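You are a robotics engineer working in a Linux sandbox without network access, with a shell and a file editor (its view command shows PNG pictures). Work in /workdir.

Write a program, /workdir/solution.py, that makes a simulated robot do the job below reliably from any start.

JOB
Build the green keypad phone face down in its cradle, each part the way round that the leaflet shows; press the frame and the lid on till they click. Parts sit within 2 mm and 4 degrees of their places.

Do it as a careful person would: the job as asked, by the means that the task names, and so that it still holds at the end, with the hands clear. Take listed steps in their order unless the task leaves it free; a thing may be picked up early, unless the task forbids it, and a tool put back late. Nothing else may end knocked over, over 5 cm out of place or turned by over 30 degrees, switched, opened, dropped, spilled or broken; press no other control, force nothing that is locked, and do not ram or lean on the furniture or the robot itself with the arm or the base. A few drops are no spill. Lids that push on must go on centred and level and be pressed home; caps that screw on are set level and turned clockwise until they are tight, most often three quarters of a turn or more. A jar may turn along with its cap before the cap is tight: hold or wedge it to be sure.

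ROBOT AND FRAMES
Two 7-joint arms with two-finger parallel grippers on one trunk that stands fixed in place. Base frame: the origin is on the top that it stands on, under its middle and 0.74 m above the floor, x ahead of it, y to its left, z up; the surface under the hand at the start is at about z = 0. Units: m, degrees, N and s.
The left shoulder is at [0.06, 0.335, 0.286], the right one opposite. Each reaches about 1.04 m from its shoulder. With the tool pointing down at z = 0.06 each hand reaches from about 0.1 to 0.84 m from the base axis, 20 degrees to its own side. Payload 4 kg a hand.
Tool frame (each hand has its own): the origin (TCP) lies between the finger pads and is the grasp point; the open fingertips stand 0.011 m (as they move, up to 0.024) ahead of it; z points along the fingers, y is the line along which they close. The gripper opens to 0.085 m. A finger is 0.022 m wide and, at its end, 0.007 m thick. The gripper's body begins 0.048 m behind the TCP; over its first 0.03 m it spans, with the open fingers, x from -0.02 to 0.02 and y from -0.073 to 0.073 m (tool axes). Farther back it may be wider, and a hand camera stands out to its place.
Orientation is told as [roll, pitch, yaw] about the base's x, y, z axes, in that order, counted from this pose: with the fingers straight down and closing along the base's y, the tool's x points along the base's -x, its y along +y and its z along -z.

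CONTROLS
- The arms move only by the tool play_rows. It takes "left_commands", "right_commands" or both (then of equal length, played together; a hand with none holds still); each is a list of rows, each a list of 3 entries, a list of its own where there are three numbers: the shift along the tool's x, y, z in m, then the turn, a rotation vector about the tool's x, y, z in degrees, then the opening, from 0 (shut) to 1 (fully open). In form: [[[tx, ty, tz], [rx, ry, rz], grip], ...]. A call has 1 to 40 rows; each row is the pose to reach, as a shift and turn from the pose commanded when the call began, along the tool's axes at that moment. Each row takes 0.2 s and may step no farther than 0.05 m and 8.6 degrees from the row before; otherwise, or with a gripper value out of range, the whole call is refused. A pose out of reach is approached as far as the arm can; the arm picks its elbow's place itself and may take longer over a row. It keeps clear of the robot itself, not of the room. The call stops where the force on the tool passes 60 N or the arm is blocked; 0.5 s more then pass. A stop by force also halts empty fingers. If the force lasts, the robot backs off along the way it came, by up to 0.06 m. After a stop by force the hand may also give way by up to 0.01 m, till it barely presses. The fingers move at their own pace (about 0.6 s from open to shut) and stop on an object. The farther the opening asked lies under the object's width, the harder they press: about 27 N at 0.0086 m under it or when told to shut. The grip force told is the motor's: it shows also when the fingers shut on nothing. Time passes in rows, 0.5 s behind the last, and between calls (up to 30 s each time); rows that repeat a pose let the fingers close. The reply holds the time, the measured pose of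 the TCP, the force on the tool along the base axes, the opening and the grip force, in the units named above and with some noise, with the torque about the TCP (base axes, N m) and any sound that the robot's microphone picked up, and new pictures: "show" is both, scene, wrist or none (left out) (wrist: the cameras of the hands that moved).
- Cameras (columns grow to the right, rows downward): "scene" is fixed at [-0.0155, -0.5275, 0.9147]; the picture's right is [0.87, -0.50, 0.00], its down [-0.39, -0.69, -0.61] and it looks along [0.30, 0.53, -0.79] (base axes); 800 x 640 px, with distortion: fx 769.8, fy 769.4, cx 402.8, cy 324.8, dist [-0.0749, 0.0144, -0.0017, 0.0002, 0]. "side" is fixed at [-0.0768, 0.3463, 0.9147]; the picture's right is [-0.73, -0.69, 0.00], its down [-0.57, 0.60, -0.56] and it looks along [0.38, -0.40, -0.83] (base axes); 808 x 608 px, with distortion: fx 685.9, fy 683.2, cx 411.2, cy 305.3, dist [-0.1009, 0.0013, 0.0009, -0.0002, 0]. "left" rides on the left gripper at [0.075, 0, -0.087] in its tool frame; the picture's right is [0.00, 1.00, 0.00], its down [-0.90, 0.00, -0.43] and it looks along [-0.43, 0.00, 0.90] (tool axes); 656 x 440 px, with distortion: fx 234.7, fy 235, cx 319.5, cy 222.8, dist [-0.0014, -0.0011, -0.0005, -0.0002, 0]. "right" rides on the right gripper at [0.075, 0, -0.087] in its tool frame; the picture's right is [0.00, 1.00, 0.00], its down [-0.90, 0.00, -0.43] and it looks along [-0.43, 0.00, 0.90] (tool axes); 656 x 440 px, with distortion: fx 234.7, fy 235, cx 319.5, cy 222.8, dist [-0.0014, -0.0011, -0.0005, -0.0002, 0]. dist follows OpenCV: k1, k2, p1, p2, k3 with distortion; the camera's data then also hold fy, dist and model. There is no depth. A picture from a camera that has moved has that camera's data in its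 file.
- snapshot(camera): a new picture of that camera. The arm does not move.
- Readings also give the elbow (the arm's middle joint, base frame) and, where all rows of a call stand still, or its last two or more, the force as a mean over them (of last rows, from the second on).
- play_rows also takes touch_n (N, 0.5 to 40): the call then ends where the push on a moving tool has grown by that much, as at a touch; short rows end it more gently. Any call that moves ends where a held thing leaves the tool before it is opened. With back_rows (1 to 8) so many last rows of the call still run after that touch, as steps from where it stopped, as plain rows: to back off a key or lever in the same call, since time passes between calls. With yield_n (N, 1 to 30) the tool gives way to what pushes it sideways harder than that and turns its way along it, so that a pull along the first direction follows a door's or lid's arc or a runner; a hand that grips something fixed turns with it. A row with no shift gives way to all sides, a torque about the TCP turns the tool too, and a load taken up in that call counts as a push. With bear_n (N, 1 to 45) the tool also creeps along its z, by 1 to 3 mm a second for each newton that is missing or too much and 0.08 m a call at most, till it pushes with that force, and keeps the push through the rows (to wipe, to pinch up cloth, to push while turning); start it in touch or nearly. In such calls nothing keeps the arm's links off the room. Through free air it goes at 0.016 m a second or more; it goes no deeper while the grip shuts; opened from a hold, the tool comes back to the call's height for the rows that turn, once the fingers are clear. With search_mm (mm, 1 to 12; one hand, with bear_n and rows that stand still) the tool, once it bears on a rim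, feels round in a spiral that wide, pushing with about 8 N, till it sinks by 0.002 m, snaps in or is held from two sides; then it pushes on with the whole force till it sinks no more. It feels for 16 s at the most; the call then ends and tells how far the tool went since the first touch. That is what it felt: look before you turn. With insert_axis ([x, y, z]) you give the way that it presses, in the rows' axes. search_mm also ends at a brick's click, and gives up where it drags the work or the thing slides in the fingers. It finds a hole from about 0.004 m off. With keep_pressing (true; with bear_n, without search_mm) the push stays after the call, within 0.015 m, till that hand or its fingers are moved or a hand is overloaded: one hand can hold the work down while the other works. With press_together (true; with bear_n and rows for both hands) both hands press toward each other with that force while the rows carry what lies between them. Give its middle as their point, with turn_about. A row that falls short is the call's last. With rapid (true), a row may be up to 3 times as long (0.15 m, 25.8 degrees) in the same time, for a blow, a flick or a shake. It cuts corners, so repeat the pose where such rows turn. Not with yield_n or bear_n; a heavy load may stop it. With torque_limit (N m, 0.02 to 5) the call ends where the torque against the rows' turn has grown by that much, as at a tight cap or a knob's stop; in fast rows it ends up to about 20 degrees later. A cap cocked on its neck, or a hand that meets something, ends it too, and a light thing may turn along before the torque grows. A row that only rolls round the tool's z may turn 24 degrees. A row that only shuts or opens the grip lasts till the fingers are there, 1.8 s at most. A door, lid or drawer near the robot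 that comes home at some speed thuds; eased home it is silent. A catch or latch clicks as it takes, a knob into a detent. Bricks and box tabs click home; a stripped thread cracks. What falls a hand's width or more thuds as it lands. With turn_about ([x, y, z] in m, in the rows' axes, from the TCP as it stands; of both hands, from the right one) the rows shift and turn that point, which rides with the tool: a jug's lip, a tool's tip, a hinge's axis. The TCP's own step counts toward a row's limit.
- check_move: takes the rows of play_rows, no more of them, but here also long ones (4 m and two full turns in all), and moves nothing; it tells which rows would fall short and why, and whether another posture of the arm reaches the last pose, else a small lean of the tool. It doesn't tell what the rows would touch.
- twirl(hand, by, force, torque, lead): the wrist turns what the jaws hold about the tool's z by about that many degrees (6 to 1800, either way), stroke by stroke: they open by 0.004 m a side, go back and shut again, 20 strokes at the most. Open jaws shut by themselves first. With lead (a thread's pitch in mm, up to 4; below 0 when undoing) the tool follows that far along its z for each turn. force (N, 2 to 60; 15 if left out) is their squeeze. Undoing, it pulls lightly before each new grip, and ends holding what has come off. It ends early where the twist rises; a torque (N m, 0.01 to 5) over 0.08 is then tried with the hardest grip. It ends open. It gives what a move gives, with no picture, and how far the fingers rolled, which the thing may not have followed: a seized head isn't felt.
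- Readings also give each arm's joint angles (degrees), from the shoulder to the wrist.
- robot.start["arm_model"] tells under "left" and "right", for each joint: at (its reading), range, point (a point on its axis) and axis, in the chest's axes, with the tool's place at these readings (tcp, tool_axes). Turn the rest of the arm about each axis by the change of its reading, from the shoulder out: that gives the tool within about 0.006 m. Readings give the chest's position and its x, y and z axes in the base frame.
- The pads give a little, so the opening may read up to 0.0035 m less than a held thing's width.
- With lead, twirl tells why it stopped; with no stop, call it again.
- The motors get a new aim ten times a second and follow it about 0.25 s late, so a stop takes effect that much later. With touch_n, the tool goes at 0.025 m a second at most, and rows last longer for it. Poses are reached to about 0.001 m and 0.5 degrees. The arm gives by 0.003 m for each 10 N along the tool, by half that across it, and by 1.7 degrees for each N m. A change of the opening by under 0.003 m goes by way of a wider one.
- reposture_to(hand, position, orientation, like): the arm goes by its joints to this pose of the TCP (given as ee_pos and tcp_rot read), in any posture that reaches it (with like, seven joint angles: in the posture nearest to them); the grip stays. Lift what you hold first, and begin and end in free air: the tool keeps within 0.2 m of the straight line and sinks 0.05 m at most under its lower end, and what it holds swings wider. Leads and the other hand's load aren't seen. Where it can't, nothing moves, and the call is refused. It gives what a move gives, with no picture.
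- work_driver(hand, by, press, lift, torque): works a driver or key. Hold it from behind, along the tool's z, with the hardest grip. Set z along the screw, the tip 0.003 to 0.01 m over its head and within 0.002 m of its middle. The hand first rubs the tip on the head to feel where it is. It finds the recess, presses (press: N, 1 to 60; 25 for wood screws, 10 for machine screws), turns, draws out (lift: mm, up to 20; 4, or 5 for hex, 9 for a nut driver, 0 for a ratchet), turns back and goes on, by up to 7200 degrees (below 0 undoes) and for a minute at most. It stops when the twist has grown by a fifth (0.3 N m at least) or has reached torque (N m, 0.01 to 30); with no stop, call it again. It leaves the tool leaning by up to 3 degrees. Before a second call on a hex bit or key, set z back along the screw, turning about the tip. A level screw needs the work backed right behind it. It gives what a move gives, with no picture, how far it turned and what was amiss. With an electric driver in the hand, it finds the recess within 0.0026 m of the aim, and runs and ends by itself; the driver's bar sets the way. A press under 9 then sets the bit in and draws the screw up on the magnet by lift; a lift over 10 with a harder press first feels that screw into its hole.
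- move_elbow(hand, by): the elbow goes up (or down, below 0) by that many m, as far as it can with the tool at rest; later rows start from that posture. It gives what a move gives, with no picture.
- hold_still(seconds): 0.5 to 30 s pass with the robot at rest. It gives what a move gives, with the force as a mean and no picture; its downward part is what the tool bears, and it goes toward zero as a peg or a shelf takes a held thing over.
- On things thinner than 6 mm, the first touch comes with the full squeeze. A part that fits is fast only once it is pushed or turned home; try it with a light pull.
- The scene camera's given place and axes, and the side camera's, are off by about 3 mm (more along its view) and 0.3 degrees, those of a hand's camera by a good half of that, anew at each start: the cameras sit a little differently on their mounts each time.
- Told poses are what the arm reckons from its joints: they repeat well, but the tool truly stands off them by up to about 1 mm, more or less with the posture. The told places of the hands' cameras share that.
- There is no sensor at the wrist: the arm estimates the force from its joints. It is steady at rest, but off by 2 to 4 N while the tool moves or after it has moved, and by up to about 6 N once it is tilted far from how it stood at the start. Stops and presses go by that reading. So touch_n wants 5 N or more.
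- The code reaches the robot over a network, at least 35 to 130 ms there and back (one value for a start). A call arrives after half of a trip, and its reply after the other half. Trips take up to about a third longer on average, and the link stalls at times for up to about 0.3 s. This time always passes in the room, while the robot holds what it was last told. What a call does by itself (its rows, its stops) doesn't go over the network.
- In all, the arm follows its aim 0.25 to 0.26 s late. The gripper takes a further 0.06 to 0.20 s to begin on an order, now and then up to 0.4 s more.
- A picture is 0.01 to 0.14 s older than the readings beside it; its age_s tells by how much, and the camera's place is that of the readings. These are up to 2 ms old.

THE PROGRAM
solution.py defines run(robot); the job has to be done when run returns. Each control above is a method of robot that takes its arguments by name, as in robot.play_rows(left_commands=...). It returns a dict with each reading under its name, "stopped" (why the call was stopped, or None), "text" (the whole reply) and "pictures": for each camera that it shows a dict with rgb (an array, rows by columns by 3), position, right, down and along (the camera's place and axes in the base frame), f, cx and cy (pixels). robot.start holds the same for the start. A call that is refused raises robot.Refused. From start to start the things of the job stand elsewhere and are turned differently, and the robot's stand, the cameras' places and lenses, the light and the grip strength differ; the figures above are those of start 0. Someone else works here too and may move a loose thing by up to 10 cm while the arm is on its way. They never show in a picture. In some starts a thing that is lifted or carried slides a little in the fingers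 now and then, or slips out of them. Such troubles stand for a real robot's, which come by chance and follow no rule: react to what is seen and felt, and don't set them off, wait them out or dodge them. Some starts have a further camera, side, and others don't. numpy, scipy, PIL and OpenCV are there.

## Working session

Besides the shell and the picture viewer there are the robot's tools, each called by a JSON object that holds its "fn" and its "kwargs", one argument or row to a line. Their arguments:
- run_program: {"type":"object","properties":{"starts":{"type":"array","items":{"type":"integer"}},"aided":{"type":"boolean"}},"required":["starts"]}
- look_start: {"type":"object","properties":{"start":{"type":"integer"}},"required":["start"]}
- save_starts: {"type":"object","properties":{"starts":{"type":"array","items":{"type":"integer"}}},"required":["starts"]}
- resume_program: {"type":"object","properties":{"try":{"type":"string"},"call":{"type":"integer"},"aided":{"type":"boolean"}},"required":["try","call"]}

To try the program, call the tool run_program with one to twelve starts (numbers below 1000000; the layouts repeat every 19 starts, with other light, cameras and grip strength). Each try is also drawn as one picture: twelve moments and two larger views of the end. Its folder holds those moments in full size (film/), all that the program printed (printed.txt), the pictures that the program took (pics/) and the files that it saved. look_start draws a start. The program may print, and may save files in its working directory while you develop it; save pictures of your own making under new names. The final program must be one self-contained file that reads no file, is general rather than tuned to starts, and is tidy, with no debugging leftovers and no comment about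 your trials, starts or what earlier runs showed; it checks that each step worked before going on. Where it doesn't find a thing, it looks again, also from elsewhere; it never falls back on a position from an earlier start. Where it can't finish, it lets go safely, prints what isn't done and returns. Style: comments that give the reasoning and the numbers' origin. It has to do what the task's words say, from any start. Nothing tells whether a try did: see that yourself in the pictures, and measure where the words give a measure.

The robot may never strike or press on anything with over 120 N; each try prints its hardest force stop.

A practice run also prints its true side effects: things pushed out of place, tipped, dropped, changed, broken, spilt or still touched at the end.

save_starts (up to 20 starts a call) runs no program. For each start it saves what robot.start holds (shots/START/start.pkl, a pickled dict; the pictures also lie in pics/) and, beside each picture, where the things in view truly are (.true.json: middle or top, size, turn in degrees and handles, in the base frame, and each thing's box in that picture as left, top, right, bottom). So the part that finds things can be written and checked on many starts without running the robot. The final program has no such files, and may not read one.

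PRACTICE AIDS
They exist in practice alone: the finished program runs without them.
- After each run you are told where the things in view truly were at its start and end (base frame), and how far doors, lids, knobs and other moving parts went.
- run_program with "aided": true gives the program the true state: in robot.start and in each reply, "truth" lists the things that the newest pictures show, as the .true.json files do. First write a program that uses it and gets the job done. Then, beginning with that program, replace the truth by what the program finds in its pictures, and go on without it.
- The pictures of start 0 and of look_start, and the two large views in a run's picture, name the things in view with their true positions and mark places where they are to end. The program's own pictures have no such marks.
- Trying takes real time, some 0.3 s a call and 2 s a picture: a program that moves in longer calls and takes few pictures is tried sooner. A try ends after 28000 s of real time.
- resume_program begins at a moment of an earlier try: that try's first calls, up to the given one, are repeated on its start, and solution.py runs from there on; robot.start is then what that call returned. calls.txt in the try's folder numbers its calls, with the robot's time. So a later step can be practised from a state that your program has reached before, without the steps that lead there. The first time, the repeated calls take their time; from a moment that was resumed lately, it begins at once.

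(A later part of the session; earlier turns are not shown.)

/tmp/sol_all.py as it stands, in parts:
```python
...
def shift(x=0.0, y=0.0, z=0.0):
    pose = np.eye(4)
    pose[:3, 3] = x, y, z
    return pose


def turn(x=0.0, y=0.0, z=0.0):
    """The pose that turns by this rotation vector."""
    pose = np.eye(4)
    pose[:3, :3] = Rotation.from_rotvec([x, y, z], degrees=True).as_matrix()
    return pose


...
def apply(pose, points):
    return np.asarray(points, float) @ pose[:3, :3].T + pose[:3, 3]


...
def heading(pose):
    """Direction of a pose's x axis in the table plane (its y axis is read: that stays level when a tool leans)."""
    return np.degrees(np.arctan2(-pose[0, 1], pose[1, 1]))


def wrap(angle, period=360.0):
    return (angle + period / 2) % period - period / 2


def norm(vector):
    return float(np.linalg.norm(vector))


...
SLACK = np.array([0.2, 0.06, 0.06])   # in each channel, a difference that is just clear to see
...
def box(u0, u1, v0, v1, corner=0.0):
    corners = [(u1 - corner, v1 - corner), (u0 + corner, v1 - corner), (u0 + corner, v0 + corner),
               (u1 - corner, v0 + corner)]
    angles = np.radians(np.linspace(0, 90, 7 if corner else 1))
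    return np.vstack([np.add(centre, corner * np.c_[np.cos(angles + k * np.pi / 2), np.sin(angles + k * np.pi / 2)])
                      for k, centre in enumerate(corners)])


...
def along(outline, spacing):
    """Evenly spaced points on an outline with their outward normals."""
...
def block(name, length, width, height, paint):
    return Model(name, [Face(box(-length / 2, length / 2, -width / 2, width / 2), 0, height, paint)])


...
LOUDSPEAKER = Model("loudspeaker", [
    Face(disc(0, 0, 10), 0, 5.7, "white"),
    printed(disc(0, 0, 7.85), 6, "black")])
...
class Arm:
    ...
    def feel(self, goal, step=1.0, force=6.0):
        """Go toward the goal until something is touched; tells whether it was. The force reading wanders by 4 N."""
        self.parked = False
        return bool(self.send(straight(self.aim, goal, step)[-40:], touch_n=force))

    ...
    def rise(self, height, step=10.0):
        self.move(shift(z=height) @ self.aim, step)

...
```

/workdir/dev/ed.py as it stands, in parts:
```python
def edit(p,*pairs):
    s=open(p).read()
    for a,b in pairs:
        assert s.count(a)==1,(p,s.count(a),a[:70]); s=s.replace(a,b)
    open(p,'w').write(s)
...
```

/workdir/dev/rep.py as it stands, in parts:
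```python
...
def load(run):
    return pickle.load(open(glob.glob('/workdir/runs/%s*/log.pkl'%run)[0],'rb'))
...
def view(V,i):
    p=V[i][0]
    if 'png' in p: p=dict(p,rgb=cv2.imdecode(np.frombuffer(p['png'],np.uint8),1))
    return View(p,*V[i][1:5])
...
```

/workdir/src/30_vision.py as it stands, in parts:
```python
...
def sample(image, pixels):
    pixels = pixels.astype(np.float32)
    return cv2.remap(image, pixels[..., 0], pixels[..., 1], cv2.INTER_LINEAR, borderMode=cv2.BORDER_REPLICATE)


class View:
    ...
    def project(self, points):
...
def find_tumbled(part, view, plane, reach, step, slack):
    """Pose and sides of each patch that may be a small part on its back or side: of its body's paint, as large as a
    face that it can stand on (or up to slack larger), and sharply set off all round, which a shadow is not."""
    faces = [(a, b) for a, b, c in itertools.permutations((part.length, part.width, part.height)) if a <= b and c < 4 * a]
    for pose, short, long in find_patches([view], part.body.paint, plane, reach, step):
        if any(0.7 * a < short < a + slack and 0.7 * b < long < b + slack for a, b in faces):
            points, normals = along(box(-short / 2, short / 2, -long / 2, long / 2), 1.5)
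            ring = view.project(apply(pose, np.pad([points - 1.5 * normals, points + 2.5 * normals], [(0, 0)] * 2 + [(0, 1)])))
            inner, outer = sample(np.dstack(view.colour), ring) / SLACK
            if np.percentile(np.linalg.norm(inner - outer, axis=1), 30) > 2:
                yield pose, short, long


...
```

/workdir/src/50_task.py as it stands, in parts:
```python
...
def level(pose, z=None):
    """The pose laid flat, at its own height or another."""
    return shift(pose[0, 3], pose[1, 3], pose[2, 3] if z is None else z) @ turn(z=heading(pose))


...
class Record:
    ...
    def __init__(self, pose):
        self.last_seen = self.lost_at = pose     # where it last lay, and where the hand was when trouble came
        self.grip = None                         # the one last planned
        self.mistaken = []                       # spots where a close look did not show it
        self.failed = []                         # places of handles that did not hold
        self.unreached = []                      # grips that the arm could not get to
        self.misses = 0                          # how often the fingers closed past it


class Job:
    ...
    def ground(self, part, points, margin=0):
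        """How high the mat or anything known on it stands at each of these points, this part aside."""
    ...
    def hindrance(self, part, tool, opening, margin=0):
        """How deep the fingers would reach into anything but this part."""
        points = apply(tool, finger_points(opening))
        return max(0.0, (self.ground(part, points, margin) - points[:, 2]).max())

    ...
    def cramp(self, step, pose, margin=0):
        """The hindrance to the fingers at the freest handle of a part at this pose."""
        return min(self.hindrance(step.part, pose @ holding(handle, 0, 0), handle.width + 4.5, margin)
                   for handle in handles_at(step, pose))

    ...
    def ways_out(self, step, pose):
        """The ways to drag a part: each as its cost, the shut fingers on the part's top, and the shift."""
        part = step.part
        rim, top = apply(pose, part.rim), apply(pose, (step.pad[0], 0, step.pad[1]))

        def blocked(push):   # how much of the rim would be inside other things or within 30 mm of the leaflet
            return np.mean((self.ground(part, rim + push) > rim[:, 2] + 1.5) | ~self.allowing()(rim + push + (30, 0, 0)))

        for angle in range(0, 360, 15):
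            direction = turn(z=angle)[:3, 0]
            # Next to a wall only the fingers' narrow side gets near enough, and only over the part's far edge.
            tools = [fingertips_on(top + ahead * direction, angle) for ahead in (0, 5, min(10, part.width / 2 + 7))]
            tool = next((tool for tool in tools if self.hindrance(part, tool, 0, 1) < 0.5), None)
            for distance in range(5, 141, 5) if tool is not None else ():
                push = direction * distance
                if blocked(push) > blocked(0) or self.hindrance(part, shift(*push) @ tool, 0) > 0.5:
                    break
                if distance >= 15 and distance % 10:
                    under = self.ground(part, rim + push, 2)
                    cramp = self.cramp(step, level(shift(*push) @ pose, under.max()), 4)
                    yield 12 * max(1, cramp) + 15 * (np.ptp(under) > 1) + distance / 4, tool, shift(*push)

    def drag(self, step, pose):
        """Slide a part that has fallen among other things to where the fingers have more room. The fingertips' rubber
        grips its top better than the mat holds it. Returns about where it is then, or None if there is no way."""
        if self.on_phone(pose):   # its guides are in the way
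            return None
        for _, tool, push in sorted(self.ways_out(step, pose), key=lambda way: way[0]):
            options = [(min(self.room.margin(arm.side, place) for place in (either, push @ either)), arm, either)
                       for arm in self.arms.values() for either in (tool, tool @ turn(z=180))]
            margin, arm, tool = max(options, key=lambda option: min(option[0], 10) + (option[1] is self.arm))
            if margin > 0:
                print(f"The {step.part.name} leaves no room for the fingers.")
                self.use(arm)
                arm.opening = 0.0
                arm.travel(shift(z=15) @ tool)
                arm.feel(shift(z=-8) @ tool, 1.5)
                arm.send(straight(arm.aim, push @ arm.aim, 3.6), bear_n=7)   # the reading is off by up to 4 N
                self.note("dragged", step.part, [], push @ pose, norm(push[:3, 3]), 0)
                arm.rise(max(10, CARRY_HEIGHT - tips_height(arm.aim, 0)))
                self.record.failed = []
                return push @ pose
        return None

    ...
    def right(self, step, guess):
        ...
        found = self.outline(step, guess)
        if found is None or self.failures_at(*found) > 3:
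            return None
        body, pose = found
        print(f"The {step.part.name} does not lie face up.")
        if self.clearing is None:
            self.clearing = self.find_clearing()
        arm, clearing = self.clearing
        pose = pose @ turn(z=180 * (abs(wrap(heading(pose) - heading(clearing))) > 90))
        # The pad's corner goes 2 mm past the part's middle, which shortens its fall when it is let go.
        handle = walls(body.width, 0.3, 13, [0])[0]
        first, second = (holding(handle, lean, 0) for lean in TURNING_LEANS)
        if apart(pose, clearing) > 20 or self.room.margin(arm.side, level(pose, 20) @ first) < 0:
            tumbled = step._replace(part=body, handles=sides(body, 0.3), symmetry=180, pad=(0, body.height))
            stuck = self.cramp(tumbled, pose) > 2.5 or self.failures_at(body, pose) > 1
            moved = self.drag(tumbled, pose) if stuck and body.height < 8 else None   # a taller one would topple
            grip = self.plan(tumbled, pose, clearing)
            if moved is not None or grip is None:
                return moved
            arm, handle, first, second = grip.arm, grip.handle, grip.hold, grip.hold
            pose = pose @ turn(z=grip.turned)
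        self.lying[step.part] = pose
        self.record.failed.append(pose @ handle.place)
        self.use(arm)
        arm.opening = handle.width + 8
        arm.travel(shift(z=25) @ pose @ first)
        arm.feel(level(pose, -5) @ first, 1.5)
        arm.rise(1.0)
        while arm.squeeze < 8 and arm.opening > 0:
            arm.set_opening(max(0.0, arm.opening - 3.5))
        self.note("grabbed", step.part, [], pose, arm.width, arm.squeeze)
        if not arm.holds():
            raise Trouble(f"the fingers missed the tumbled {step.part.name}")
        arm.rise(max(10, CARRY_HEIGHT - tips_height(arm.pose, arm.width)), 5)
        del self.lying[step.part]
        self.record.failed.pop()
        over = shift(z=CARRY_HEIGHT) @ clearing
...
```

```bash
cd /workdir && rm -rf src_v3 && cp -r src src_v3 && cat dev/ed.py && python - <<'E'
import sys; sys.path.insert(0,'dev')
from ed import *
edit('src/30_vision.py',
('''    faces = [(a, b) for a, b, c in itertools.permutations((part.length, part.width, part.height)) if a <= b and c < 4 * a]
''','''    sizes = part.length, part.width, part.height
    faces = [(a, b) for a, b, c in itertools.permutations(sizes) if a <= b and c < 4 * a]
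'''),
('''            points, normals = along(box(-short / 2, short / 2, -long / 2, long / 2), 1.5)
            ring = view.project(apply(pose, np.pad([points - 1.5 * normals, points + 2.5 * normals], [(0, 0)] * 2 + [(0, 1)])))
            inner, outer = sample(np.dstack(view.colour), ring) / SLACK
''','''            # With well rounded corners the same outline serves for a disc and for a block.
            points, normals = along(box(-short / 2, short / 2, -long / 2, long / 2, 0.45 * short), 1.5)
            rings = np.pad([points - 1.5 * normals, points + 2.5 * normals], ((0, 0), (0, 0), (0, 1)))
            inner, outer = sample(np.dstack(view.colour), view.project(apply(pose, rings))) / SLACK
'''))
edit('src/50_task.py',
('''        pose = pose @ turn(z=180 * (abs(wrap(heading(pose) - heading(clearing))) > 90))
''','''        # Of the headings that its outline allows, the one nearest to the clearing's is taken.
        period = (step.symmetry or 1) if body.width - body.length < 2 else 180
        pose = shift(*pose[:3, 3]) @ turn(z=heading(clearing) + wrap(heading(pose) - heading(clearing), period))
'''),
('''        arm.feel(level(pose, -5) @ first, 1.5)
        arm.rise(1.0)
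''','''        arm.feel(level(pose, -5) @ first, 1.5)   # the fingertips stay on the ground, or they ride up a thin part
'''),
('''        self.misses = 0                          # how often the fingers closed past it
''','''        self.misses = 0                          # how often the fingers closed past it
        self.drags = []                          # directions in which it has been dragged
'''),
('''            tool = next((tool for tool in tools if self.hindrance(part, tool, 0, 1) < 0.5), None)
''','''            tool = next((tool for tool in tools if self.hindrance(part, tool, 0, 1) < 0.5), None)
            repeats = sum(direction @ earlier > 0.7 for earlier in self.record.drags)
'''),
('''                    cramp = self.cramp(step, level(shift(*push) @ pose, under.max()), 4)
                    yield 12 * max(1, cramp) + 15 * (np.ptp(under) > 1) + distance / 4, tool, shift(*push)
''','''                    there = level(shift(*push) @ pose, under.max())
                    # Room at any handle will do, but room at the best one is better, and so is even ground.
                    cramps = [self.cramp(either, there, 4) for either in (step, step._replace(handles=step.handles[:1]))]
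                    cost = np.maximum(cramps, 1) @ (10, 3) + 25 * (np.ptp(under) > 1) + 15 * repeats + distance / 4
                    yield cost, tool, shift(*push)
'''),
('''                self.record.failed = []
''','''                self.record.failed = []
                self.record.drags.append(push[:3, 3] / norm(push[:3, 3]))
'''))
E
./mk.sh; cd dev; python - <<'E'
from rep import *
L,V=load('029_start6')
for i in range(462,472):
    v=view(V,i)
    print(i,[(p[:3,3],s,l) for p,s,l in find_tumbled(LOUDSPEAKER,v,shift(270,v.camera[1,3],10),260,0.8,6)])
E
python rep.py 029_start3 speaker 2>/dev/null | grep -v "survey.*z 15-21" | head -24
```

```text
def edit(p,*pairs):
    s=open(p).read()
    for a,b in pairs:
        assert s.count(a)==1,(p,s.count(a),a[:70]); s=s.replace(a,b)
    open(p,'w').write(s)
def span(p,a,b):
    s=open(p).read(); assert s.count(a)==1,(s.count(a),a); i=s.index(a); return s[i:s.index(b,i)]
1667 solution.py
462 [(array([375.2, -6.9, 10.0]), np.float64(20.8), np.float64(20.8))]
463 []
464 []
465 []
466 []
467 []
468 []
469 [(array([376.4, -4.6, 10.0]), np.float64(20.0), np.float64(20.8))]
470 [(array([376.8, -6.5, 10.0]), np.float64(20.8), np.float64(20.8))]
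471 [(array([377.6, -7.5, 10.0]), np.float64(20.8), np.float64(20.8))]
== 029_start3
1742 r measure peaker 0.17 0.89 [0.2 -0.4 0.3 0.0 -0.2 0.0] z 15-21 t0
1745 r last    peaker 0.00 0.91 [0.4 -0.1 0.1 0.0 -0.4 -0.0] z 15-21 t0
1747 r ground  peaker -7.38 0.00 [0.4 -0.1 0.1 0.0 -0.4 -0.0] z 15-20 t0
1750 r closed  peaker 20.10 14.20 [0.1 -0.1 -0.3 0.0 -0.5 -0.0] z 15-22 t3
1752 r held    peaker 0.00 0.96 [0.7 -0.2 -0.0 0.2 -0.5 -0.4] z 39-45 t3 in tool [-0.0 -0.2 26.2]
1756 r drop    peaker 0.00 0.00 [3.5 3.5 38.3 0.1 24.0 0.4] z 11-30 t44
1756 r trouble peaker 0.00 0.00 [-14.2 -3.4 62.2 -0.5 155.9 0.1] z 11-30 t44
1782 l survey  peaker 0.00 0.00 [-1.0 0.2 -3.0 0.0 0.0 0.0] z 11-30 t44
1787 l measure peaker 0.36 0.27 [9.3 11.9 10.6 -0.0 -0.0 0.0] z 11-30 t44
1787 l measure peaker 0.35 0.24 [9.6 19.9 28.5 -0.0 -0.0 -0.0] z 11-30 t44
1791 l outline peaker 14.60 4.63 [6.7 2.3 0.9 0.0 0.0 0.3] z 11-30 t44
1793 l survey  peaker 0.00 0.00 [10.2 10.2 -3.0 0.0 0.0 0.0] z 11-30 t44
1797 l measure peaker 0.38 0.16 [-0.3 14.0 12.4 -0.0 0.0 0.0] z 11-30 t44
1797 l measure peaker 0.35 0.20 [-13.5 -2.6 -15.2 0.0 -0.0 0.0] z 11-30 t44
1799 l survey  peaker 0.00 0.00 [59.0 10.2 11.0 0.0 0.0 0.0] z 11-30 t44
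1803 l measure peaker 0.42 0.20 [62.6 11.7 1.7 0.0 0.0 0.0] z 11-30 t44
1803 l measure peaker 0.30 0.26 [-19.5 1.9 -12.1 0.0 -0.0 -0.0] z 11-30 t44
1828 r survey  peaker 0.00 0.00 [-6.0 13.0 11.0 0.0 0.0 0.0] z 11-30 t44
1834 r measure peaker 0.37 0.38 [-7.1 0.9 -5.4 0.1 0.0 0.0] z 11-30 t44
1834 r measure peaker 0.36 0.20 [-18.2 11.4 -10.8 0.0 -0.0 -0.0] z 11-30 t44
1836 r survey  peaker 0.00 0.00 [-53.5 12.0 11.0 0.0 0.0 0.0] z 11-30 t44
1840 r measure peaker 0.39 0.27 [-54.6 12.3 -1.5 -0.0 -0.0 0.0] z 11-30 t44
1840 r measure peaker 0.37 0.24 [34.4 13.4 -17.3 -0.0 0.0 -0.0] z 11-30 t44
```

{"fn": "run_program", "kwargs": {
  "starts": [210,211,212,213,214,215,216,217,218,219,220,221],
  "aided": true
}}

```text
start 210: the program ran to its end; ended at 595 s after 500 calls; force stops 0; side effects: none; picture: runs/030_start210/film.png
truly, at the start (base frame, m): front shell middle [0.314, 0.35, 0.019], turned -86.0 degrees; rubber keypad middle [0.189, 0.341, 0.017], turned -86.0 degrees; small display middle [0.196, 0.247, 0.017], turned -86.0 degrees; earpiece middle [0.263, -0.125, 0.017], turned -86.0 degrees; logic board middle [0.321, 0.256, 0.017], turned -86.0 degrees; round loudspeaker middle [0.308, -0.122, 0.018], turned -86.0 degrees; square camera middle [0.311, -0.178, 0.018], turned -86.0 degrees; vibration motor middle [0.267, -0.181, 0.018], turned -86.0 degrees; slim battery middle [0.278, -0.062, 0.018], turned -86.0 degrees; middle frame middle [0.413, -0.021, 0.014], turned 82.0 degrees; battery lid middle [0.115, -0.149, 0.004], turned 45.0 degrees; rear parts board middle [0.362, -0.114, 0.008], turned -86.0 degrees; keypad phone leaflet middle [0.614, 0.046, 0.133], turned -88.0 degrees; red scrap tray middle [0.31, 0.545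, 0.011], turned -90.0 degrees; camera leaflet middle [0.609, 0.7, 0.133], turned -90.0 degrees; front parts board middle [0.273, 0.3, 0.008], turned -86.0 degrees
truly, at the end (base frame, m): front shell middle [0.35, 0.08, 0.016], turned -90.0 degrees; rubber keypad middle [0.32, 0.08, 0.015], turned -90.0 degrees; small display middle [0.371, 0.08, 0.015], turned -90.0 degrees; earpiece middle [0.404, 0.079, 0.015], turned -90.0 degrees; logic board middle [0.35, 0.08, 0.019], turned -90.0 degrees; round loudspeaker middle [0.375, 0.088, 0.026], turned -86.0 degrees; square camera middle [0.4, 0.08, 0.027], turned -90.0 degrees; vibration motor middle [0.376, 0.065, 0.026], turned -89.0 degrees; slim battery middle [0.328, 0.079, 0.027], turned -89.0 degrees; middle frame middle [0.35, 0.08, 0.022], turned -89.0 degrees; battery lid middle [0.35, 0.08, 0.028], turned -89.0 degrees; black rubber pad middle [0.14, -0.615, 0.018], turned -90.0 degrees; pink phone body middle [0.24, -0.615, 0.019], turned -90.0 degrees; phone parts board middle [0.24, -0.615, 0.008], turned -90.0 degrees; rear parts board middle [0.362, -0.114, 0.008], turned -86.0 degrees; front parts board middle [0.273, 0.3, 0.008], turned -86.0 degrees
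The phone is built; the frame and the lid have clicked.
calls 500 t 594.7

start 211: the program ran to its end; ended at 611 s after 495 calls; force stops 0; side effects: none; picture: runs/030_start211/film.png
truly, at the start (base frame, m): front shell middle [0.328, 0.336, 0.019], turned -69.0 degrees; rubber keypad middle [0.212, 0.291, 0.017], turned -69.0 degrees; small display middle [0.246, 0.203, 0.017], turned -69.0 degrees; earpiece middle [0.235, -0.17, 0.017], turned -71.0 degrees; logic board middle [0.362, 0.249, 0.017], turned -69.0 degrees; round loudspeaker middle [0.277, -0.156, 0.018], turned -71.0 degrees; square camera middle [0.295, -0.209, 0.018], turned -71.0 degrees; vibration motor middle [0.253, -0.223, 0.018], turned -71.0 degrees; slim battery middle [0.234, -0.105, 0.018], turned -71.0 degrees; middle frame middle [0.173, 0.051, 0.006], turned -94.0 degrees; battery lid middle [0.294, -0.302, 0.009], turned 164.0 degrees; keypad phone leaflet middle [0.618, 0.204, 0.133], turned -91.0 degrees; front parts board middle [0.303, 0.276, 0.008], turned -69.0 degrees; rear parts board middle [0.328, -0.135, 0.008], turned -71.0 degrees; red scrap tray middle [0.31, 0.545, 0.011], turned -90.0 degrees
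truly, at the end (base frame, m): front shell middle [0.35, 0.08, 0.016], turned -90.0 degrees; rubber keypad middle [0.32, 0.08, 0.015], turned -90.0 degrees; small display middle [0.372, 0.08, 0.015], turned -90.0 degrees; earpiece middle [0.405, 0.08, 0.015], turned -90.0 degrees; logic board middle [0.351, 0.079, 0.019], turned -90.0 degrees; round loudspeaker middle [0.376, 0.088, 0.026], turned -72.0 degrees; square camera middle [0.4, 0.079, 0.027], turned -90.0 degrees; vibration motor middle [0.377, 0.065, 0.026], turned -90.0 degrees; slim battery middle [0.329, 0.08, 0.027], turned -90.0 degrees; middle frame middle [0.35, 0.08, 0.022], turned -90.0 degrees; battery lid middle [0.35, 0.08, 0.028], turned -90.0 degrees; black rubber pad middle [0.14, -0.615, 0.018], turned -90.0 degrees; pink phone body middle [0.24, -0.615, 0.019], turned -90.0 degrees; phone parts board middle [0.24, -0.615, 0.008], turned -90.0 degrees; front parts board middle [0.303, 0.276, 0.008], turned -69.0 degrees; rear parts board middle [0.328, -0.135, 0.008], turned -71.0 degrees
The phone is built; the frame and the lid have clicked.
calls 495 t 611.0

start 212: the program ran to its end; ended at 619 s after 491 calls; force stops 0; side effects: none; picture: runs/030_start212/film.png
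truly, at the start (base frame, m): front shell middle [0.331, 0.298, 0.019], turned -80.0 degrees; rubber keypad middle [0.208, 0.276, 0.017], turned -80.0 degrees; small display middle [0.224, 0.184, 0.017], turned -80.0 degrees; earpiece middle [0.225, -0.113, 0.017], turned -94.0 degrees; logic board middle [0.347, 0.205, 0.017], turned -80.0 degrees; round loudspeaker middle [0.27, -0.116, 0.018], turned -94.0 degrees; square camera middle [0.266, -0.172, 0.018], turned -94.0 degrees; vibration motor middle [0.222, -0.169, 0.018], turned -94.0 degrees; slim battery middle [0.249, -0.053, 0.018], turned -94.0 degrees; middle frame middle [0.407, -0.06, 0.014], turned -64.0 degrees; battery lid middle [0.355, -0.217, 0.012], turned 56.0 degrees; keypad phone leaflet middle [0.617, 0.096, 0.133], turned -87.0 degrees; front parts board middle [0.295, 0.244, 0.008], turned -80.0 degrees; rear parts board middle [0.325, -0.116, 0.008], turned -94.0 degrees; red scrap tray middle [0.31, 0.545, 0.011], turned -90.0 degrees
truly, at the end (base frame, m): front shell middle [0.35, 0.08, 0.016], turned -90.0 degrees; small display middle [0.372, 0.079, 0.015], turned -90.0 degrees; earpiece middle [0.405, 0.079, 0.015], turned -92.0 degrees; logic board middle [0.351, 0.079, 0.019], turned -90.0 degrees; round loudspeaker middle [0.376, 0.088, 0.026], turned -93.0 degrees; square camera middle [0.401, 0.08, 0.027], turned -90.0 degrees; vibration motor middle [0.376, 0.065, 0.026], turned -90.0 degrees; slim battery middle [0.329, 0.079, 0.027], turned -90.0 degrees; middle frame middle [0.35, 0.08, 0.022], turned -90.0 degrees; battery lid middle [0.35, 0.08, 0.028], turned -90.0 degrees; black rubber pad middle [0.14, -0.615, 0.018], turned -90.0 degrees; front parts board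 middle [0.295, 0.244, 0.008], turned -80.0 degrees; pink phone body middle [0.24, -0.615, 0.019], turned -90.0 degrees; phone parts board middle [0.24, -0.615, 0.008], turned -90.0 degrees; rear parts board middle [0.325, -0.116, 0.008], turned -94.0 degrees; press base middle [0.315, -0.82, 0.035], turned -90.0 degrees
Trying again: the part has slipped out of the fingers.
The phone is built; the frame and the lid have clicked.
calls 491 t 618.9

start 213: the program ran to its end; ended at 858 s after 663 calls; force stops 0; side effects: none; picture: runs/030_start213/film.png
truly, at the start (base frame, m): front shell middle [0.253, 0.177, 0.019], turned -66.0 degrees; rubber keypad middle [0.139, 0.125, 0.017], turned -66.0 degrees; small display middle [0.178, 0.04, 0.017], turned -66.0 degrees; earpiece middle [0.2, -0.259, 0.017], turned -90.0 degrees; logic board middle [0.292, 0.091, 0.017], turned -66.0 degrees; round loudspeaker middle [0.245, -0.259, 0.018], turned -90.0 degrees; square camera middle [0.245, -0.315, 0.018], turned -90.0 degrees; vibration motor middle [0.2, -0.315, 0.018], turned -90.0 degrees; slim battery middle [0.22, -0.197, 0.018], turned -90.0 degrees; middle frame middle [0.378, -0.213, 0.014], turned -81.0 degrees; battery lid middle [0.054, -0.152, 0.004], turned 167.0 degrees; keypad phone leaflet middle [0.572, -0.108, 0.133], turned -90.0 degrees; rear parts board middle [0.3, -0.255, 0.008], turned -90.0 degrees; front parts board middle [0.232, 0.115, 0.008], turned -66.0 degrees
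truly, at the end (base frame, m): front shell middle [0.3, -0.07, 0.016], turned -90.0 degrees; rubber keypad middle [0.27, -0.07, 0.015], turned -90.0 degrees; small display middle [0.321, -0.07, 0.015], turned -90.0 degrees; earpiece middle [0.354, -0.069, 0.015], turned -89.0 degrees; logic board middle [0.299, -0.07, 0.019], turned -90.0 degrees; round loudspeaker middle [0.326, -0.062, 0.026], turned -91.0 degrees; square camera middle [0.349, -0.07, 0.027], turned -179.0 degrees; vibration motor middle [0.326, -0.085, 0.026], turned -90.0 degrees; slim battery middle [0.278, -0.07, 0.027], turned -90.0 degrees; middle frame middle [0.3, -0.07, 0.022], turned -90.0 degrees; battery lid middle [0.3, -0.07, 0.028], turned -90.0 degrees; pink phone body middle [0.19, -0.765, 0.019], turned -90.0 degrees; black rubber pad middle [0.09, -0.765, 0.018], turned -90.0 degrees; phone parts board middle [0.19, -0.765, 0.008], turned -90.0 degrees; front parts board middle [0.232, 0.115, 0.008], turned -66.0 degrees; white phone screen middle [0.29, -0.765, 0.016], turned -90.0 degrees
Trying again: the part has slipped out of the fingers.
The square camera does not lie face up.
The square camera leaves no room for the fingers.
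The square camera does not lie face up.
The square camera does not lie face up.
The square camera does not lie face up.
The phone is built; the frame and the lid have clicked.
calls 663 t 857.5

start 214: the program ran to its end; ended at 677 s after 566 calls; force stops 0; side effects: none; picture: runs/030_start214/film.png
truly, at the start (base frame, m): front shell middle [0.302, 0.251, 0.019], turned -75.0 degrees; rubber keypad middle [0.182, 0.218, 0.017], turned -75.0 degrees; small display middle [0.206, 0.128, 0.017], turned -75.0 degrees; earpiece middle [0.223, -0.184, 0.017], turned -93.0 degrees; logic board middle [0.327, 0.16, 0.017], turned -75.0 degrees; round loudspeaker middle [0.268, -0.186, 0.018], turned -93.0 degrees; square camera middle [0.265, -0.242, 0.018], turned -93.0 degrees; vibration motor middle [0.22, -0.24, 0.018], turned -93.0 degrees; slim battery middle [0.247, -0.123, 0.018], turned -93.0 degrees; middle frame middle [0.339, -0.149, 0.014], turned -175.0 degrees; battery lid middle [0.192, -0.332, 0.004], turned -91.0 degrees; keypad phone leaflet middle [0.613, -0.115, 0.133], turned -88.0 degrees; rear parts board middle [0.323, -0.186, 0.008], turned -93.0 degrees; front parts board middle [0.271, 0.194, 0.008], turned -75.0 degrees
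truly, at the end (base frame, m): front shell middle [0.35, -0.02, 0.016], turned -90.0 degrees; rubber keypad middle [0.32, -0.021, 0.015], turned -90.0 degrees; small display middle [0.372, -0.021, 0.015], turned -90.0 degrees; earpiece middle [0.405, -0.021, 0.015], turned -89.0 degrees; round loudspeaker middle [0.376, -0.013, 0.026], turned -94.0 degrees; square camera middle [0.401, -0.021, 0.027], turned -90.0 degrees; vibration motor middle [0.376, -0.035, 0.026], turned -90.0 degrees; slim battery middle [0.329, -0.021, 0.027], turned -90.0 degrees; middle frame middle [0.35, -0.02, 0.022], turned -90.0 degrees; battery lid middle [0.35, -0.02, 0.028], turned -90.0 degrees; black rubber pad middle [0.14, -0.715, 0.018], turned -90.0 degrees; pink phone body middle [0.24, -0.715, 0.019], turned -90.0 degrees; phone parts board middle [0.24, -0.715, 0.008], turned -90.0 degrees; rear parts board middle [0.323, -0.186, 0.008], turned -93.0 degrees; front parts board middle [0.271, 0.194, 0.008], turned -75.0 degrees; white phone screen middle [0.34, -0.715, 0.016], turned -90.0 degrees
Trying again: the part has slipped out of the fingers.
Trying again: the part has slipped out of the fingers.
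Trying again: the part has slipped out of the fingers.
Trying again: the part has slipped out of the fingers.
The phone is built; the frame and the lid have clicked.
calls 566 t 676.6

start 215: the program ran to its end; ended at 4 s after 2 calls; force stops 0; side effects: none; picture: runs/030_start215/film.png
truly, at the start (base frame, m): front shell middle [0.319, 0.282, 0.019], turned -103.0 degrees; rubber keypad middle [0.197, 0.309, 0.017], turned -103.0 degrees; small display middle [0.176, 0.217, 0.017], turned -103.0 degrees; earpiece middle [0.225, -0.059, 0.017], turned -97.0 degrees; logic board middle [0.298, 0.19, 0.017], turned -103.0 degrees; round loudspeaker middle [0.269, -0.064, 0.018], turned -97.0 degrees; square camera middle [0.263, -0.12, 0.018], turned -97.0 degrees; vibration motor middle [0.218, -0.114, 0.018], turned -97.0 degrees; slim battery middle [0.252, 0.0, 0.018], turned -97.0 degrees; middle frame middle [0.207, -0.293, 0.006], turned -83.0 degrees; battery lid middle [0.387, -0.177, 0.012], turned 17.0 degrees; keypad phone leaflet middle [0.597, 0.148, 0.133], turned -82.0 degrees; red scrap tray middle [0.31, 0.545, 0.011], turned -90.0 degrees; front parts board middle [0.264, 0.245, 0.008], turned -103.0 degrees; rear parts board middle [0.325, -0.067, 0.008], turned -97.0 degrees; camera leaflet middle [0.609, 0.7, 0.133], turned -90.0 degrees
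truly, at the end (base frame, m): front shell middle [0.319, 0.282, 0.019], turned -103.0 degrees; rubber keypad middle [0.197, 0.309, 0.017], turned -103.0 degrees; small display middle [0.176, 0.217, 0.017], turned -103.0 degrees; earpiece middle [0.225, -0.059, 0.017], turned -97.0 degrees; logic board middle [0.298, 0.19, 0.017], turned -103.0 degrees; round loudspeaker middle [0.269, -0.064, 0.018], turned -97.0 degrees; square camera middle [0.263, -0.12, 0.018], turned -97.0 degrees; vibration motor middle [0.218, -0.114, 0.018], turned -97.0 degrees; slim battery middle [0.252, 0.0, 0.018], turned -97.0 degrees; middle frame middle [0.207, -0.293, 0.006], turned -83.0 degrees; battery lid middle [0.387, -0.177, 0.012], turned 17.0 degrees; rear parts board middle [0.325, -0.067, 0.008], turned -97.0 degrees; keypad phone leaflet middle [0.597, 0.148, 0.133], turned -82.0 degrees; front parts board middle [0.264, 0.245, 0.008], turned -103.0 degrees
^^^^^^^^^^^^^^^^^^^^^^^^^^^^^^^^^^^^^^^^
  File "solution.py", line 768, in travel
    self.play(self.room.route(self.side, self.aim, goal, twist, opening, **options)[0])
    ~~~~~~~~~^^^^^^^^^^^^^^^^^^^^^^^^^^^^^^^^^^^^^^^^^^^^^^^^^^^^^^^^^^^^^^^^^^^^^^^^^^
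  File "solution.py", line 734, in play
    raise OutOfReach(f"the {self.side} hand did not get to its pose ({stopped or 'the arm fell short'})")
<run_path>.OutOfReach: the left hand did not get to its pose (the arm fell short)

During handling of the above exception, another exception occurred:

Traceback (most recent call last):
  File "solution.py", line 1664, in run
    try: _run(_rob)
         ~~~~^^^^^^
  File "solution.py", line 1630, in run
    job.let_go()
    ~~~~~~~~~~^^
  File "solution.py", line 1581, in let_go
    arm.aim = arm.pose.copy()
              ^^^^^^^^
AttributeError: 'NoneType' object has no attribute 'pose'

calls 2 t 4.1

start 216: the program ran to its end; ended at 775 s after 608 calls; force stops 0; side effects: none; picture: runs/030_start216/film.png
truly, at the start (base frame, m): front shell middle [0.391, 0.248, 0.019], turned -114.0 degrees; rubber keypad middle [0.276, 0.298, 0.017], turned -114.0 degrees; small display middle [0.238, 0.212, 0.017], turned -114.0 degrees; earpiece middle [0.192, -0.23, 0.017], turned -76.0 degrees; logic board middle [0.353, 0.162, 0.017], turned -114.0 degrees; round loudspeaker middle [0.235, -0.219, 0.018], turned -76.0 degrees; square camera middle [0.249, -0.274, 0.018], turned -76.0 degrees; vibration motor middle [0.206, -0.285, 0.018], turned -76.0 degrees; slim battery middle [0.196, -0.165, 0.018], turned -76.0 degrees; middle frame middle [0.168, 0.01, 0.006], turned -68.0 degrees; battery lid middle [0.328, -0.344, 0.009], turned 49.0 degrees; keypad phone leaflet middle [0.596, -0.039, 0.133], turned -88.0 degrees; rear parts board middle [0.288, -0.202, 0.008], turned -76.0 degrees; front parts board middle [0.33, 0.223, 0.008], turned -114.0 degrees
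truly, at the end (base frame, m): front shell middle [0.35, 0.03, 0.016], turned -90.0 degrees; rubber keypad middle [0.321, 0.031, 0.015], turned -90.0 degrees; small display middle [0.372, 0.03, 0.015], turned -90.0 degrees; earpiece middle [0.405, 0.03, 0.015], turned -90.0 degrees; logic board middle [0.35, 0.03, 0.019], turned -90.0 degrees; round loudspeaker middle [0.376, 0.038, 0.026], turned -76.0 degrees; square camera middle [0.4, 0.03, 0.027], turned -90.0 degrees; vibration motor middle [0.376, 0.015, 0.026], turned -90.0 degrees; slim battery middle [0.329, 0.03, 0.027], turned -90.0 degrees; middle frame middle [0.35, 0.03, 0.022], turned -90.0 degrees; battery lid middle [0.35, 0.03, 0.028], turned -89.0 degrees; front parts board middle [0.33, 0.223, 0.008], turned -114.0 degrees; camera rest middle [0.3, 0.79, 0.008], turned -90.0 degrees; rear parts board middle [0.288, -0.202, 0.008], turned -76.0 degrees; orange phone cover middle [0.35, 0.65, 0.031], turned -90.0 degrees; keypad phone leaflet middle [0.596, -0.039, 0.133], turned -88.0 degrees
Trying again: the part has slipped out of the fingers.
Trying again: the part has slipped out of the fingers.
The phone is built; the frame and the lid have clicked.
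calls 608 t 775.0

start 217: the program ran to its end; ended at 716 s after 605 calls; force stops 0; side effects: none; picture: runs/030_start217/film.png
truly, at the start (base frame, m): front shell middle [0.395, 0.286, 0.019], turned -82.0 degrees; rubber keypad middle [0.271, 0.269, 0.017], turned -82.0 degrees; small display middle [0.284, 0.176, 0.017], turned -82.0 degrees; earpiece middle [0.249, -0.16, 0.017], turned -69.0 degrees; logic board middle [0.408, 0.193, 0.017], turned -82.0 degrees; round loudspeaker middle [0.292, -0.144, 0.018], turned -69.0 degrees; square camera middle [0.311, -0.197, 0.018], turned -69.0 degrees; vibration motor middle [0.269, -0.213, 0.018], turned -69.0 degrees; slim battery middle [0.246, -0.095, 0.018], turned -69.0 degrees; middle frame middle [0.125, 0.076, 0.006], turned -12.0 degrees; battery lid middle [0.439, -0.154, 0.012], turned -149.0 degrees; rear parts board middle [0.342, -0.121, 0.008], turned -69.0 degrees; front parts board middle [0.357, 0.233, 0.008], turned -82.0 degrees; keypad phone leaflet middle [0.624, 0.081, 0.133], turned -90.0 degrees
truly, at the end (base frame, m): front shell middle [0.35, 0.08, 0.016], turned -90.0 degrees; rubber keypad middle [0.32, 0.081, 0.015], turned -90.0 degrees; small display middle [0.372, 0.08, 0.015], turned -90.0 degrees; earpiece middle [0.405, 0.08, 0.015], turned -88.0 degrees; logic board middle [0.35, 0.08, 0.019], turned -90.0 degrees; round loudspeaker middle [0.376, 0.088, 0.026], turned -67.0 degrees; square camera middle [0.401, 0.08, 0.027], turned -90.0 degrees; vibration motor middle [0.376, 0.065, 0.026], turned -91.0 degrees; slim battery middle [0.329, 0.08, 0.027], turned -90.0 degrees; middle frame middle [0.35, 0.08, 0.022], turned -90.0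 degrees; battery lid middle [0.35, 0.08, 0.028], turned -90.0 degrees; front parts board middle [0.357, 0.233, 0.008], turned -82.0 degrees; rear parts board middle [0.342, -0.121, 0.008], turned -69.0 degrees; orange phone cover middle [0.35, 0.7, 0.031], turned -90.0 degrees; camera rest middle [0.3, 0.84, 0.008], turned -90.0 degrees; red scrap tray middle [0.31, 0.545, 0.011], turned -90.0 degrees
Trying again: the part has slipped out of the fingers.
Trying again: the earpiece is no longer under the hand.
Trying again: the part has slipped out of the fingers.
The phone is built; the frame and the lid have clicked.
calls 605 t 716.1

start 218: the program ran to its end; ended at 587 s after 493 calls; force stops 0; side effects: none; picture: runs/030_start218/film.png
truly, at the start (base frame, m): front shell middle [0.398, 0.185, 0.019], turned -94.0 degrees; rubber keypad middle [0.273, 0.195, 0.017], turned -94.0 degrees; small display middle [0.266, 0.101, 0.017], turned -94.0 degrees; earpiece middle [0.212, -0.303, 0.017], turned -89.0 degrees; logic board middle [0.391, 0.092, 0.017], turned -94.0 degrees; round loudspeaker middle [0.257, -0.302, 0.018], turned -89.0 degrees; square camera middle [0.258, -0.358, 0.018], turned -89.0 degrees; vibration motor middle [0.213, -0.359, 0.018], turned -89.0 degrees; slim battery middle [0.231, -0.24, 0.018], turned -89.0 degrees; middle frame middle [0.356, -0.249, 0.014], turned -89.0 degrees; battery lid middle [0.349, -0.386, 0.012], turned -178.0 degrees; keypad phone leaflet middle [0.598, -0.068, 0.133], turned -89.0 degrees; rear parts board middle [0.312, -0.297, 0.008], turned -89.0 degrees; front parts board middle [0.35, 0.142, 0.008], turned -94.0 degrees
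truly, at the end (base frame, m): front shell middle [0.35, -0.07, 0.016], turned -90.0 degrees; rubber keypad middle [0.32, -0.07, 0.015], turned -90.0 degrees; small display middle [0.372, -0.07, 0.015], turned -90.0 degrees; earpiece middle [0.405, -0.07, 0.015], turned -91.0 degrees; logic board middle [0.351, -0.07, 0.019], turned -90.0 degrees; round loudspeaker middle [0.376, -0.062, 0.026], turned -89.0 degrees; square camera middle [0.4, -0.07, 0.027], turned -90.0 degrees; vibration motor middle [0.376, -0.085, 0.026], turned -90.0 degrees; slim battery middle [0.329, -0.069, 0.027], turned -90.0 degrees; middle frame middle [0.35, -0.07, 0.022], turned -90.0 degrees; battery lid middle [0.35, -0.07, 0.028], turned -90.0 degrees; camera rest middle [0.3, 0.69, 0.008], turned -90.0 degrees; front parts board middle [0.35, 0.142, 0.008], turned -94.0 degrees; rear parts board middle [0.312, -0.297, 0.008], turned -89.0 degrees; keypad phone leaflet middle [0.598, -0.068, 0.133], turned -89.0 degrees; orange phone cover middle [0.35, 0.55, 0.031], turned -90.0 degrees
The phone is built; the frame and the lid have clicked.
calls 493 t 586.6

start 219: the program ran to its end; ended at 668 s after 527 calls; force stops 0; side effects: none; picture: runs/030_start219/film.png
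truly, at the start (base frame, m): front shell middle [0.331, 0.34, 0.019], turned -98.0 degrees; rubber keypad middle [0.207, 0.358, 0.017], turned -98.0 degrees; small display middle [0.193, 0.265, 0.017], turned -98.0 degrees; earpiece middle [0.19, -0.109, 0.017], turned -99.0 degrees; logic board middle [0.317, 0.247, 0.017], turned -98.0 degrees; round loudspeaker middle [0.234, -0.116, 0.018], turned -99.0 degrees; square camera middle [0.225, -0.171, 0.018], turned -99.0 degrees; vibration motor middle [0.181, -0.164, 0.018], turned -99.0 degrees; slim battery middle [0.22, -0.051, 0.018], turned -99.0 degrees; middle frame middle [0.192, 0.088, 0.006], turned 1.0 degrees; battery lid middle [0.321, -0.27, 0.009], turned 131.0 degrees; keypad phone leaflet middle [0.561, 0.029, 0.133], turned -87.0 degrees; rear parts board middle [0.289, -0.121, 0.008], turned -99.0 degrees; front parts board middle [0.279, 0.3, 0.008], turned -98.0 degrees; red scrap tray middle [0.31, 0.545, 0.011], turned -90.0 degrees
truly, at the end (base frame, m): front shell middle [0.35, 0.08, 0.016], turned -90.0 degrees; rubber keypad middle [0.321, 0.079, 0.015], turned -90.0 degrees; small display middle [0.372, 0.08, 0.015], turned -90.0 degrees; earpiece middle [0.405, 0.079, 0.015], turned -92.0 degrees; logic board middle [0.351, 0.079, 0.019], turned -90.0 degrees; round loudspeaker middle [0.376, 0.088, 0.026], turned -99.0 degrees; square camera middle [0.4, 0.08, 0.027], turned -90.0 degrees; vibration motor middle [0.377, 0.064, 0.026], turned -90.0 degrees; slim battery middle [0.329, 0.08, 0.027], turned -90.0 degrees; middle frame middle [0.35, 0.08, 0.022], turned -90.0 degrees; battery lid middle [0.35, 0.08, 0.028], turned -90.0 degrees; black rubber pad middle [0.14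, -0.615, 0.018], turned -90.0 degrees; pink phone body middle [0.24, -0.615, 0.019], turned -90.0 degrees; phone parts board middle [0.24, -0.615, 0.008], turned -90.0 degrees; rear parts board middle [0.289, -0.121, 0.008], turned -99.0 degrees; front parts board middle [0.279, 0.3, 0.008], turned -98.0 degrees
Trying again: the part has slipped out of the fingers.
The phone is built; the frame and the lid have clicked.
calls 527 t 668.0

start 220: the program ran to its end; ended at 645 s after 515 calls; force stops 0; side effects: none; picture: runs/030_start220/film.png
truly, at the start (base frame, m): front shell middle [0.292, 0.315, 0.019], turned -70.0 degrees; rubber keypad middle [0.175, 0.273, 0.017], turned -70.0 degrees; small display middle [0.207, 0.184, 0.017], turned -70.0 degrees; earpiece middle [0.25, -0.109, 0.017], turned -90.0 degrees; logic board middle [0.324, 0.227, 0.017], turned -70.0 degrees; round loudspeaker middle [0.295, -0.109, 0.018], turned -90.0 degrees; square camera middle [0.295, -0.165, 0.018], turned -90.0 degrees; vibration motor middle [0.25, -0.165, 0.018], turned -90.0 degrees; slim battery middle [0.27, -0.047, 0.018], turned -90.0 degrees; middle frame middle [0.426, -0.073, 0.014], turned -81.0 degrees; battery lid middle [0.089, -0.181, 0.004], turned -2.0 degrees; rear parts board middle [0.35, -0.105, 0.008], turned -90.0 degrees; keypad phone leaflet middle [0.616, 0.091, 0.133], turned -91.0 degrees; front parts board middle [0.266, 0.256, 0.008], turned -70.0 degrees; red scrap tray middle [0.31, 0.545, 0.011], turned -90.0 degrees
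truly, at the end (base frame, m): front shell middle [0.35, 0.08, 0.016], turned -90.0 degrees; rubber keypad middle [0.32, 0.08, 0.015], turned -90.0 degrees; small display middle [0.372, 0.08, 0.015], turned -90.0 degrees; earpiece middle [0.405, 0.08, 0.015], turned -89.0 degrees; logic board middle [0.35, 0.08, 0.019], turned -90.0 degrees; round loudspeaker middle [0.376, 0.088, 0.026], turned -90.0 degrees; square camera middle [0.401, 0.08, 0.027], turned -90.0 degrees; vibration motor middle [0.377, 0.065, 0.026], turned -90.0 degrees; slim battery middle [0.329, 0.08, 0.027], turned -90.0 degrees; middle frame middle [0.35, 0.08, 0.022], turned -90.0 degrees; battery lid middle [0.35, 0.08, 0.028], turned -89.0 degrees; black rubber pad middle [0.14, -0.615, 0.018], turned -90.0 degrees; front parts board middle [0.266, 0.256, 0.008], turned -70.0 degrees; pink phone body middle [0.24, -0.615, 0.019], turned -90.0 degrees; rear parts board middle [0.35, -0.105, 0.008], turned -90.0 degrees; phone parts board middle [0.24, -0.615, 0.008], turned -90.0 degrees
The phone is built; the frame and the lid have clicked.
calls 515 t 644.9

start 221: the program ran to its end; ended at 804 s after 583 calls; force stops 0; side effects: none; picture: runs/030_start221/film.png
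truly, at the start (base frame, m): front shell middle [0.267, 0.133, 0.019], turned -77.0 degrees; rubber keypad middle [0.145, 0.105, 0.017], turned -77.0 degrees; small display middle [0.165, 0.014, 0.017], turned -77.0 degrees; earpiece middle [0.166, -0.309, 0.017], turned -96.0 degrees; logic board middle [0.287, 0.041, 0.017], turned -77.0 degrees; round loudspeaker middle [0.211, -0.314, 0.018], turned -96.0 degrees; square camera middle [0.205, -0.37, 0.018], turned -96.0 degrees; vibration motor middle [0.16, -0.365, 0.018], turned -96.0 degrees; slim battery middle [0.193, -0.25, 0.018], turned -96.0 degrees; middle frame middle [0.123, -0.454, 0.01], turned -40.0 degrees; battery lid middle [0.284, -0.456, 0.009], turned -154.0 degrees; keypad phone leaflet middle [0.55, -0.222, 0.133], turned -99.0 degrees; rear parts board middle [0.266, -0.316, 0.008], turned -96.0 degrees; white phone screen middle [0.34, -0.815, 0.016], turned -90.0 degrees; pink phone body middle [0.24, -0.815, 0.019], turned -90.0 degrees
truly, at the end (base frame, m): front shell middle [0.35, -0.12, 0.016], turned -90.0 degrees; rubber keypad middle [0.321, -0.12, 0.015], turned -90.0 degrees; small display middle [0.372, -0.12, 0.015], turned -90.0 degrees; earpiece middle [0.405, -0.12, 0.015], turned 89.0 degrees; logic board middle [0.35, -0.12, 0.019], turned -90.0 degrees; round loudspeaker middle [0.377, -0.112, 0.026], turned -97.0 degrees; square camera middle [0.401, -0.12, 0.027], turned -91.0 degrees; vibration motor middle [0.376, -0.135, 0.026], turned -90.0 degrees; slim battery middle [0.329, -0.12, 0.027], turned -90.0 degrees; middle frame middle [0.35, -0.12, 0.022], turned -90.0 degrees; battery lid middle [0.35, -0.12, 0.028], turned -90.0 degrees; rear parts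 board middle [0.266, -0.316, 0.008], turned -96.0 degrees; front parts board middle [0.233, 0.077, 0.008], turned -77.0 degrees; camera rest middle [0.3, 0.64, 0.008], turned -90.0 degrees; keypad phone leaflet middle [0.55, -0.222, 0.133], turned -99.0 degrees; orange phone cover middle [0.35, 0.5, 0.031], turned -90.0 degrees
Trying again: the left hand did not get to its pose (the arm fell short).
While letting go, the left hand did not get to its pose (the arm fell short).
Trying again: the left hand did not get to its pose (the arm fell short).
While letting go, the left hand did not get to its pose (the arm fell short).
Trying again: the left hand did not get to its pose (the arm fell short).
While letting go, the left hand did not get to its pose (the arm fell short).
Trying again: the left hand did not get to its pose (the arm fell short).
While letting go, the left hand did not get to its pose (the arm fell short).
Trying again: the left hand did not get to its pose (the arm fell short).
While letting go, the left hand did not get to its pose (the arm fell short).
Trying again: the fingers closed to 8.4 mm on the square camera.
The phone is built; the frame and the lid have clicked.
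calls 583 t 803.9
```

```bash
cd /workdir/dev && cat > c2.py <<'E'
from rep import *
L,V=load(sys.argv[1]); a,b=int(sys.argv[2]),int(sys.argv[3])
for e in L:
    if a<=e['n']<=b:
        if e['kind']=='call':
            r=e['reply']; sd='left' if 'left_commands' in e['kw'] or e['kw'].get('hand')=='left' else 'right'
            rows=e['kw'].get(sd+'_commands',[])
            print(e['n'],e['f'][:4],sd[0],len(rows),np.round(np.array(r[sd+'_ee_pos'])*1000).astype(int),np.round(r[sd+'_tcp_rot']).astype(int),'J',np.round(r[sd+'_joint angles']).astype(int),'E',np.round(np.array(r[sd+'_elbow'])*1000).astype(int),str(r['stopped'] or '')[:60],r['text'].split('\n')[0][:200] if len(sys.argv)>4 else '')
        else: print('    ',e['tag'],e['part'],np.round(e['pose'][:3,3]),'%.0f'%heading(e['pose']), 'aim',np.round(e['aim'][:3,3]),'%.0f'%heading(e['aim']))
E
python - <<'E'
from rep import *
L,V=load('030_start215')
for e in L:
    print(e['reply']['text'][:900]); print(len(e['kw']['left_commands']),e['kw']['left_commands'][-1])
E
cat ../runs/030_start215/calls.txt; python rep.py 030_start221 trouble
```

```text
t: 3.1
left_ee_pos: [0.3619, 0.0639, 0.2384]
left_tcp_rot: [-0.8, 0.3, 0.7]
left_force: [3.7, 7.8, -2.8]
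left_moment: [-0.85, 0.51, 0.1]
left_gripper_width: 0.085
left_finger_force: 0.1
left_joint angles: [93.3, 48.2, 98.6, 101.9, -48.3, 88.8, -169.5]
left_elbow: [0.0541, 0.012, 0.561]
left hand out of reach, approached as far as the arm can: row 10 (row 10: the arm would meet the other arm; short by 0.009 m and 0.0 degrees)
right_ee_pos: [0.3729, -0.0464, 0.3371]
right_tcp_rot: [0.1, 0.0, 0.3]
right_force: [-2.9, -7.0, 3.5]
right_moment: [-0.05, -0.08, 0.48]
right_gripper_width: 0.0846
right_finger_force: 0.1
right_joint angles: [37.0, 15.6, -6.7, 82.7, 1.7, 81.7, 136.6]
right_elbow: [0.153, -0.2669, 0.6909]
left joints allow a turn about the tool's z of: [360.0, -20.0]
chest position: [0.0, 0.0001, 0.2859]
chest axes: [[1.0, 0.0, 0.0], [0.0, 1.0, 0.0], [0.0, 0.0, 1.0]]
18 [[0.1319000000000001, -0.3448, 0.02105384615384611], [6.792079555271089e-15, 0.0, 55.46153846153846], 1.0]
t: 4.1
left_ee_pos: [0.3617, 0.0636, 0.2384]
left_tcp_rot: [-1.1, 0.5, 0.7]
left_force: [4.2, 7.4, -3.3]
left_mean force: [3.99, 7.45, -3.21]
left_moment: [-0.77, 0.59, 0.15]
left_gripper_width: 0.085
left_finger_force: 0.0
left_joint angles: [93.2, 48.1, 98.5, 101.9, -48.4, 88.9, -169.3]
left_elbow: [0.055, 0.0131, 0.562]
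right_ee_pos: [0.3731, -0.046, 0.3372]
right_tcp_rot: [0.2, 0.0, 0.3]
right_force: [-3.0, -6.6, 3.0]
right_mean force: [-3.02, -6.63, 3.12]
right_moment: [-0.07, 0.0, 0.41]
right_gripper_width: 0.0846
right_finger_force: 0.0
right_joint angles: [36.9, 15.6, -6.8, 82.7, 1.7, 81.7, 136.6]
right_elbow: [0.153, -0.2669, 0.6909]
left joints allow a turn about the tool's z of: [360.0, -20.0]
chest position: [0.0, 0.0001, 0.2859]
chest axes: [[1.0, 0.0, 0.0], [0.0, 1.0, 0.0], [0.0, 0.0, 1.0]]
2 [[0.0, 0.0, 0.0], [-3.468930602272813e-31, 0.0, -2.4070007068491855e-15], 1.0]
1 3.1 s play_rows
2 4.1 s play_rows
== 030_start221
255 l trouble  frame 0.00 0.00 [17.6 68.3 154.9 -3.9 -151.9 -1.2] z 0-12 t0
261 l trouble  frame 0.00 0.00 [17.6 68.3 155.0 -3.9 -151.9 -1.2] z 0-12 t0
267 l trouble  frame 0.00 0.00 [17.6 68.3 155.0 -3.9 -151.9 -1.2] z 0-12 t0
273 l trouble  frame 0.00 0.00 [17.6 68.3 155.0 -3.9 -151.9 -1.2] z 0-12 t0
279 l trouble  frame 0.00 0.00 [17.6 68.3 155.0 -3.9 -151.9 -1.2] z 0-12 t0
395 l trouble camera 0.00 0.00 [-0.4 0.9 31.1 0.6 -175.4 0.2] z 14-24 t19
```

{"fn": "save_starts", "kwargs": {
  "starts": [215]
}}

```text
shots/215: start.pkl, pics/000_scene.true.json, pics/000_right.true.json, pics/000_left.true.json, pics/000_side.true.json
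```

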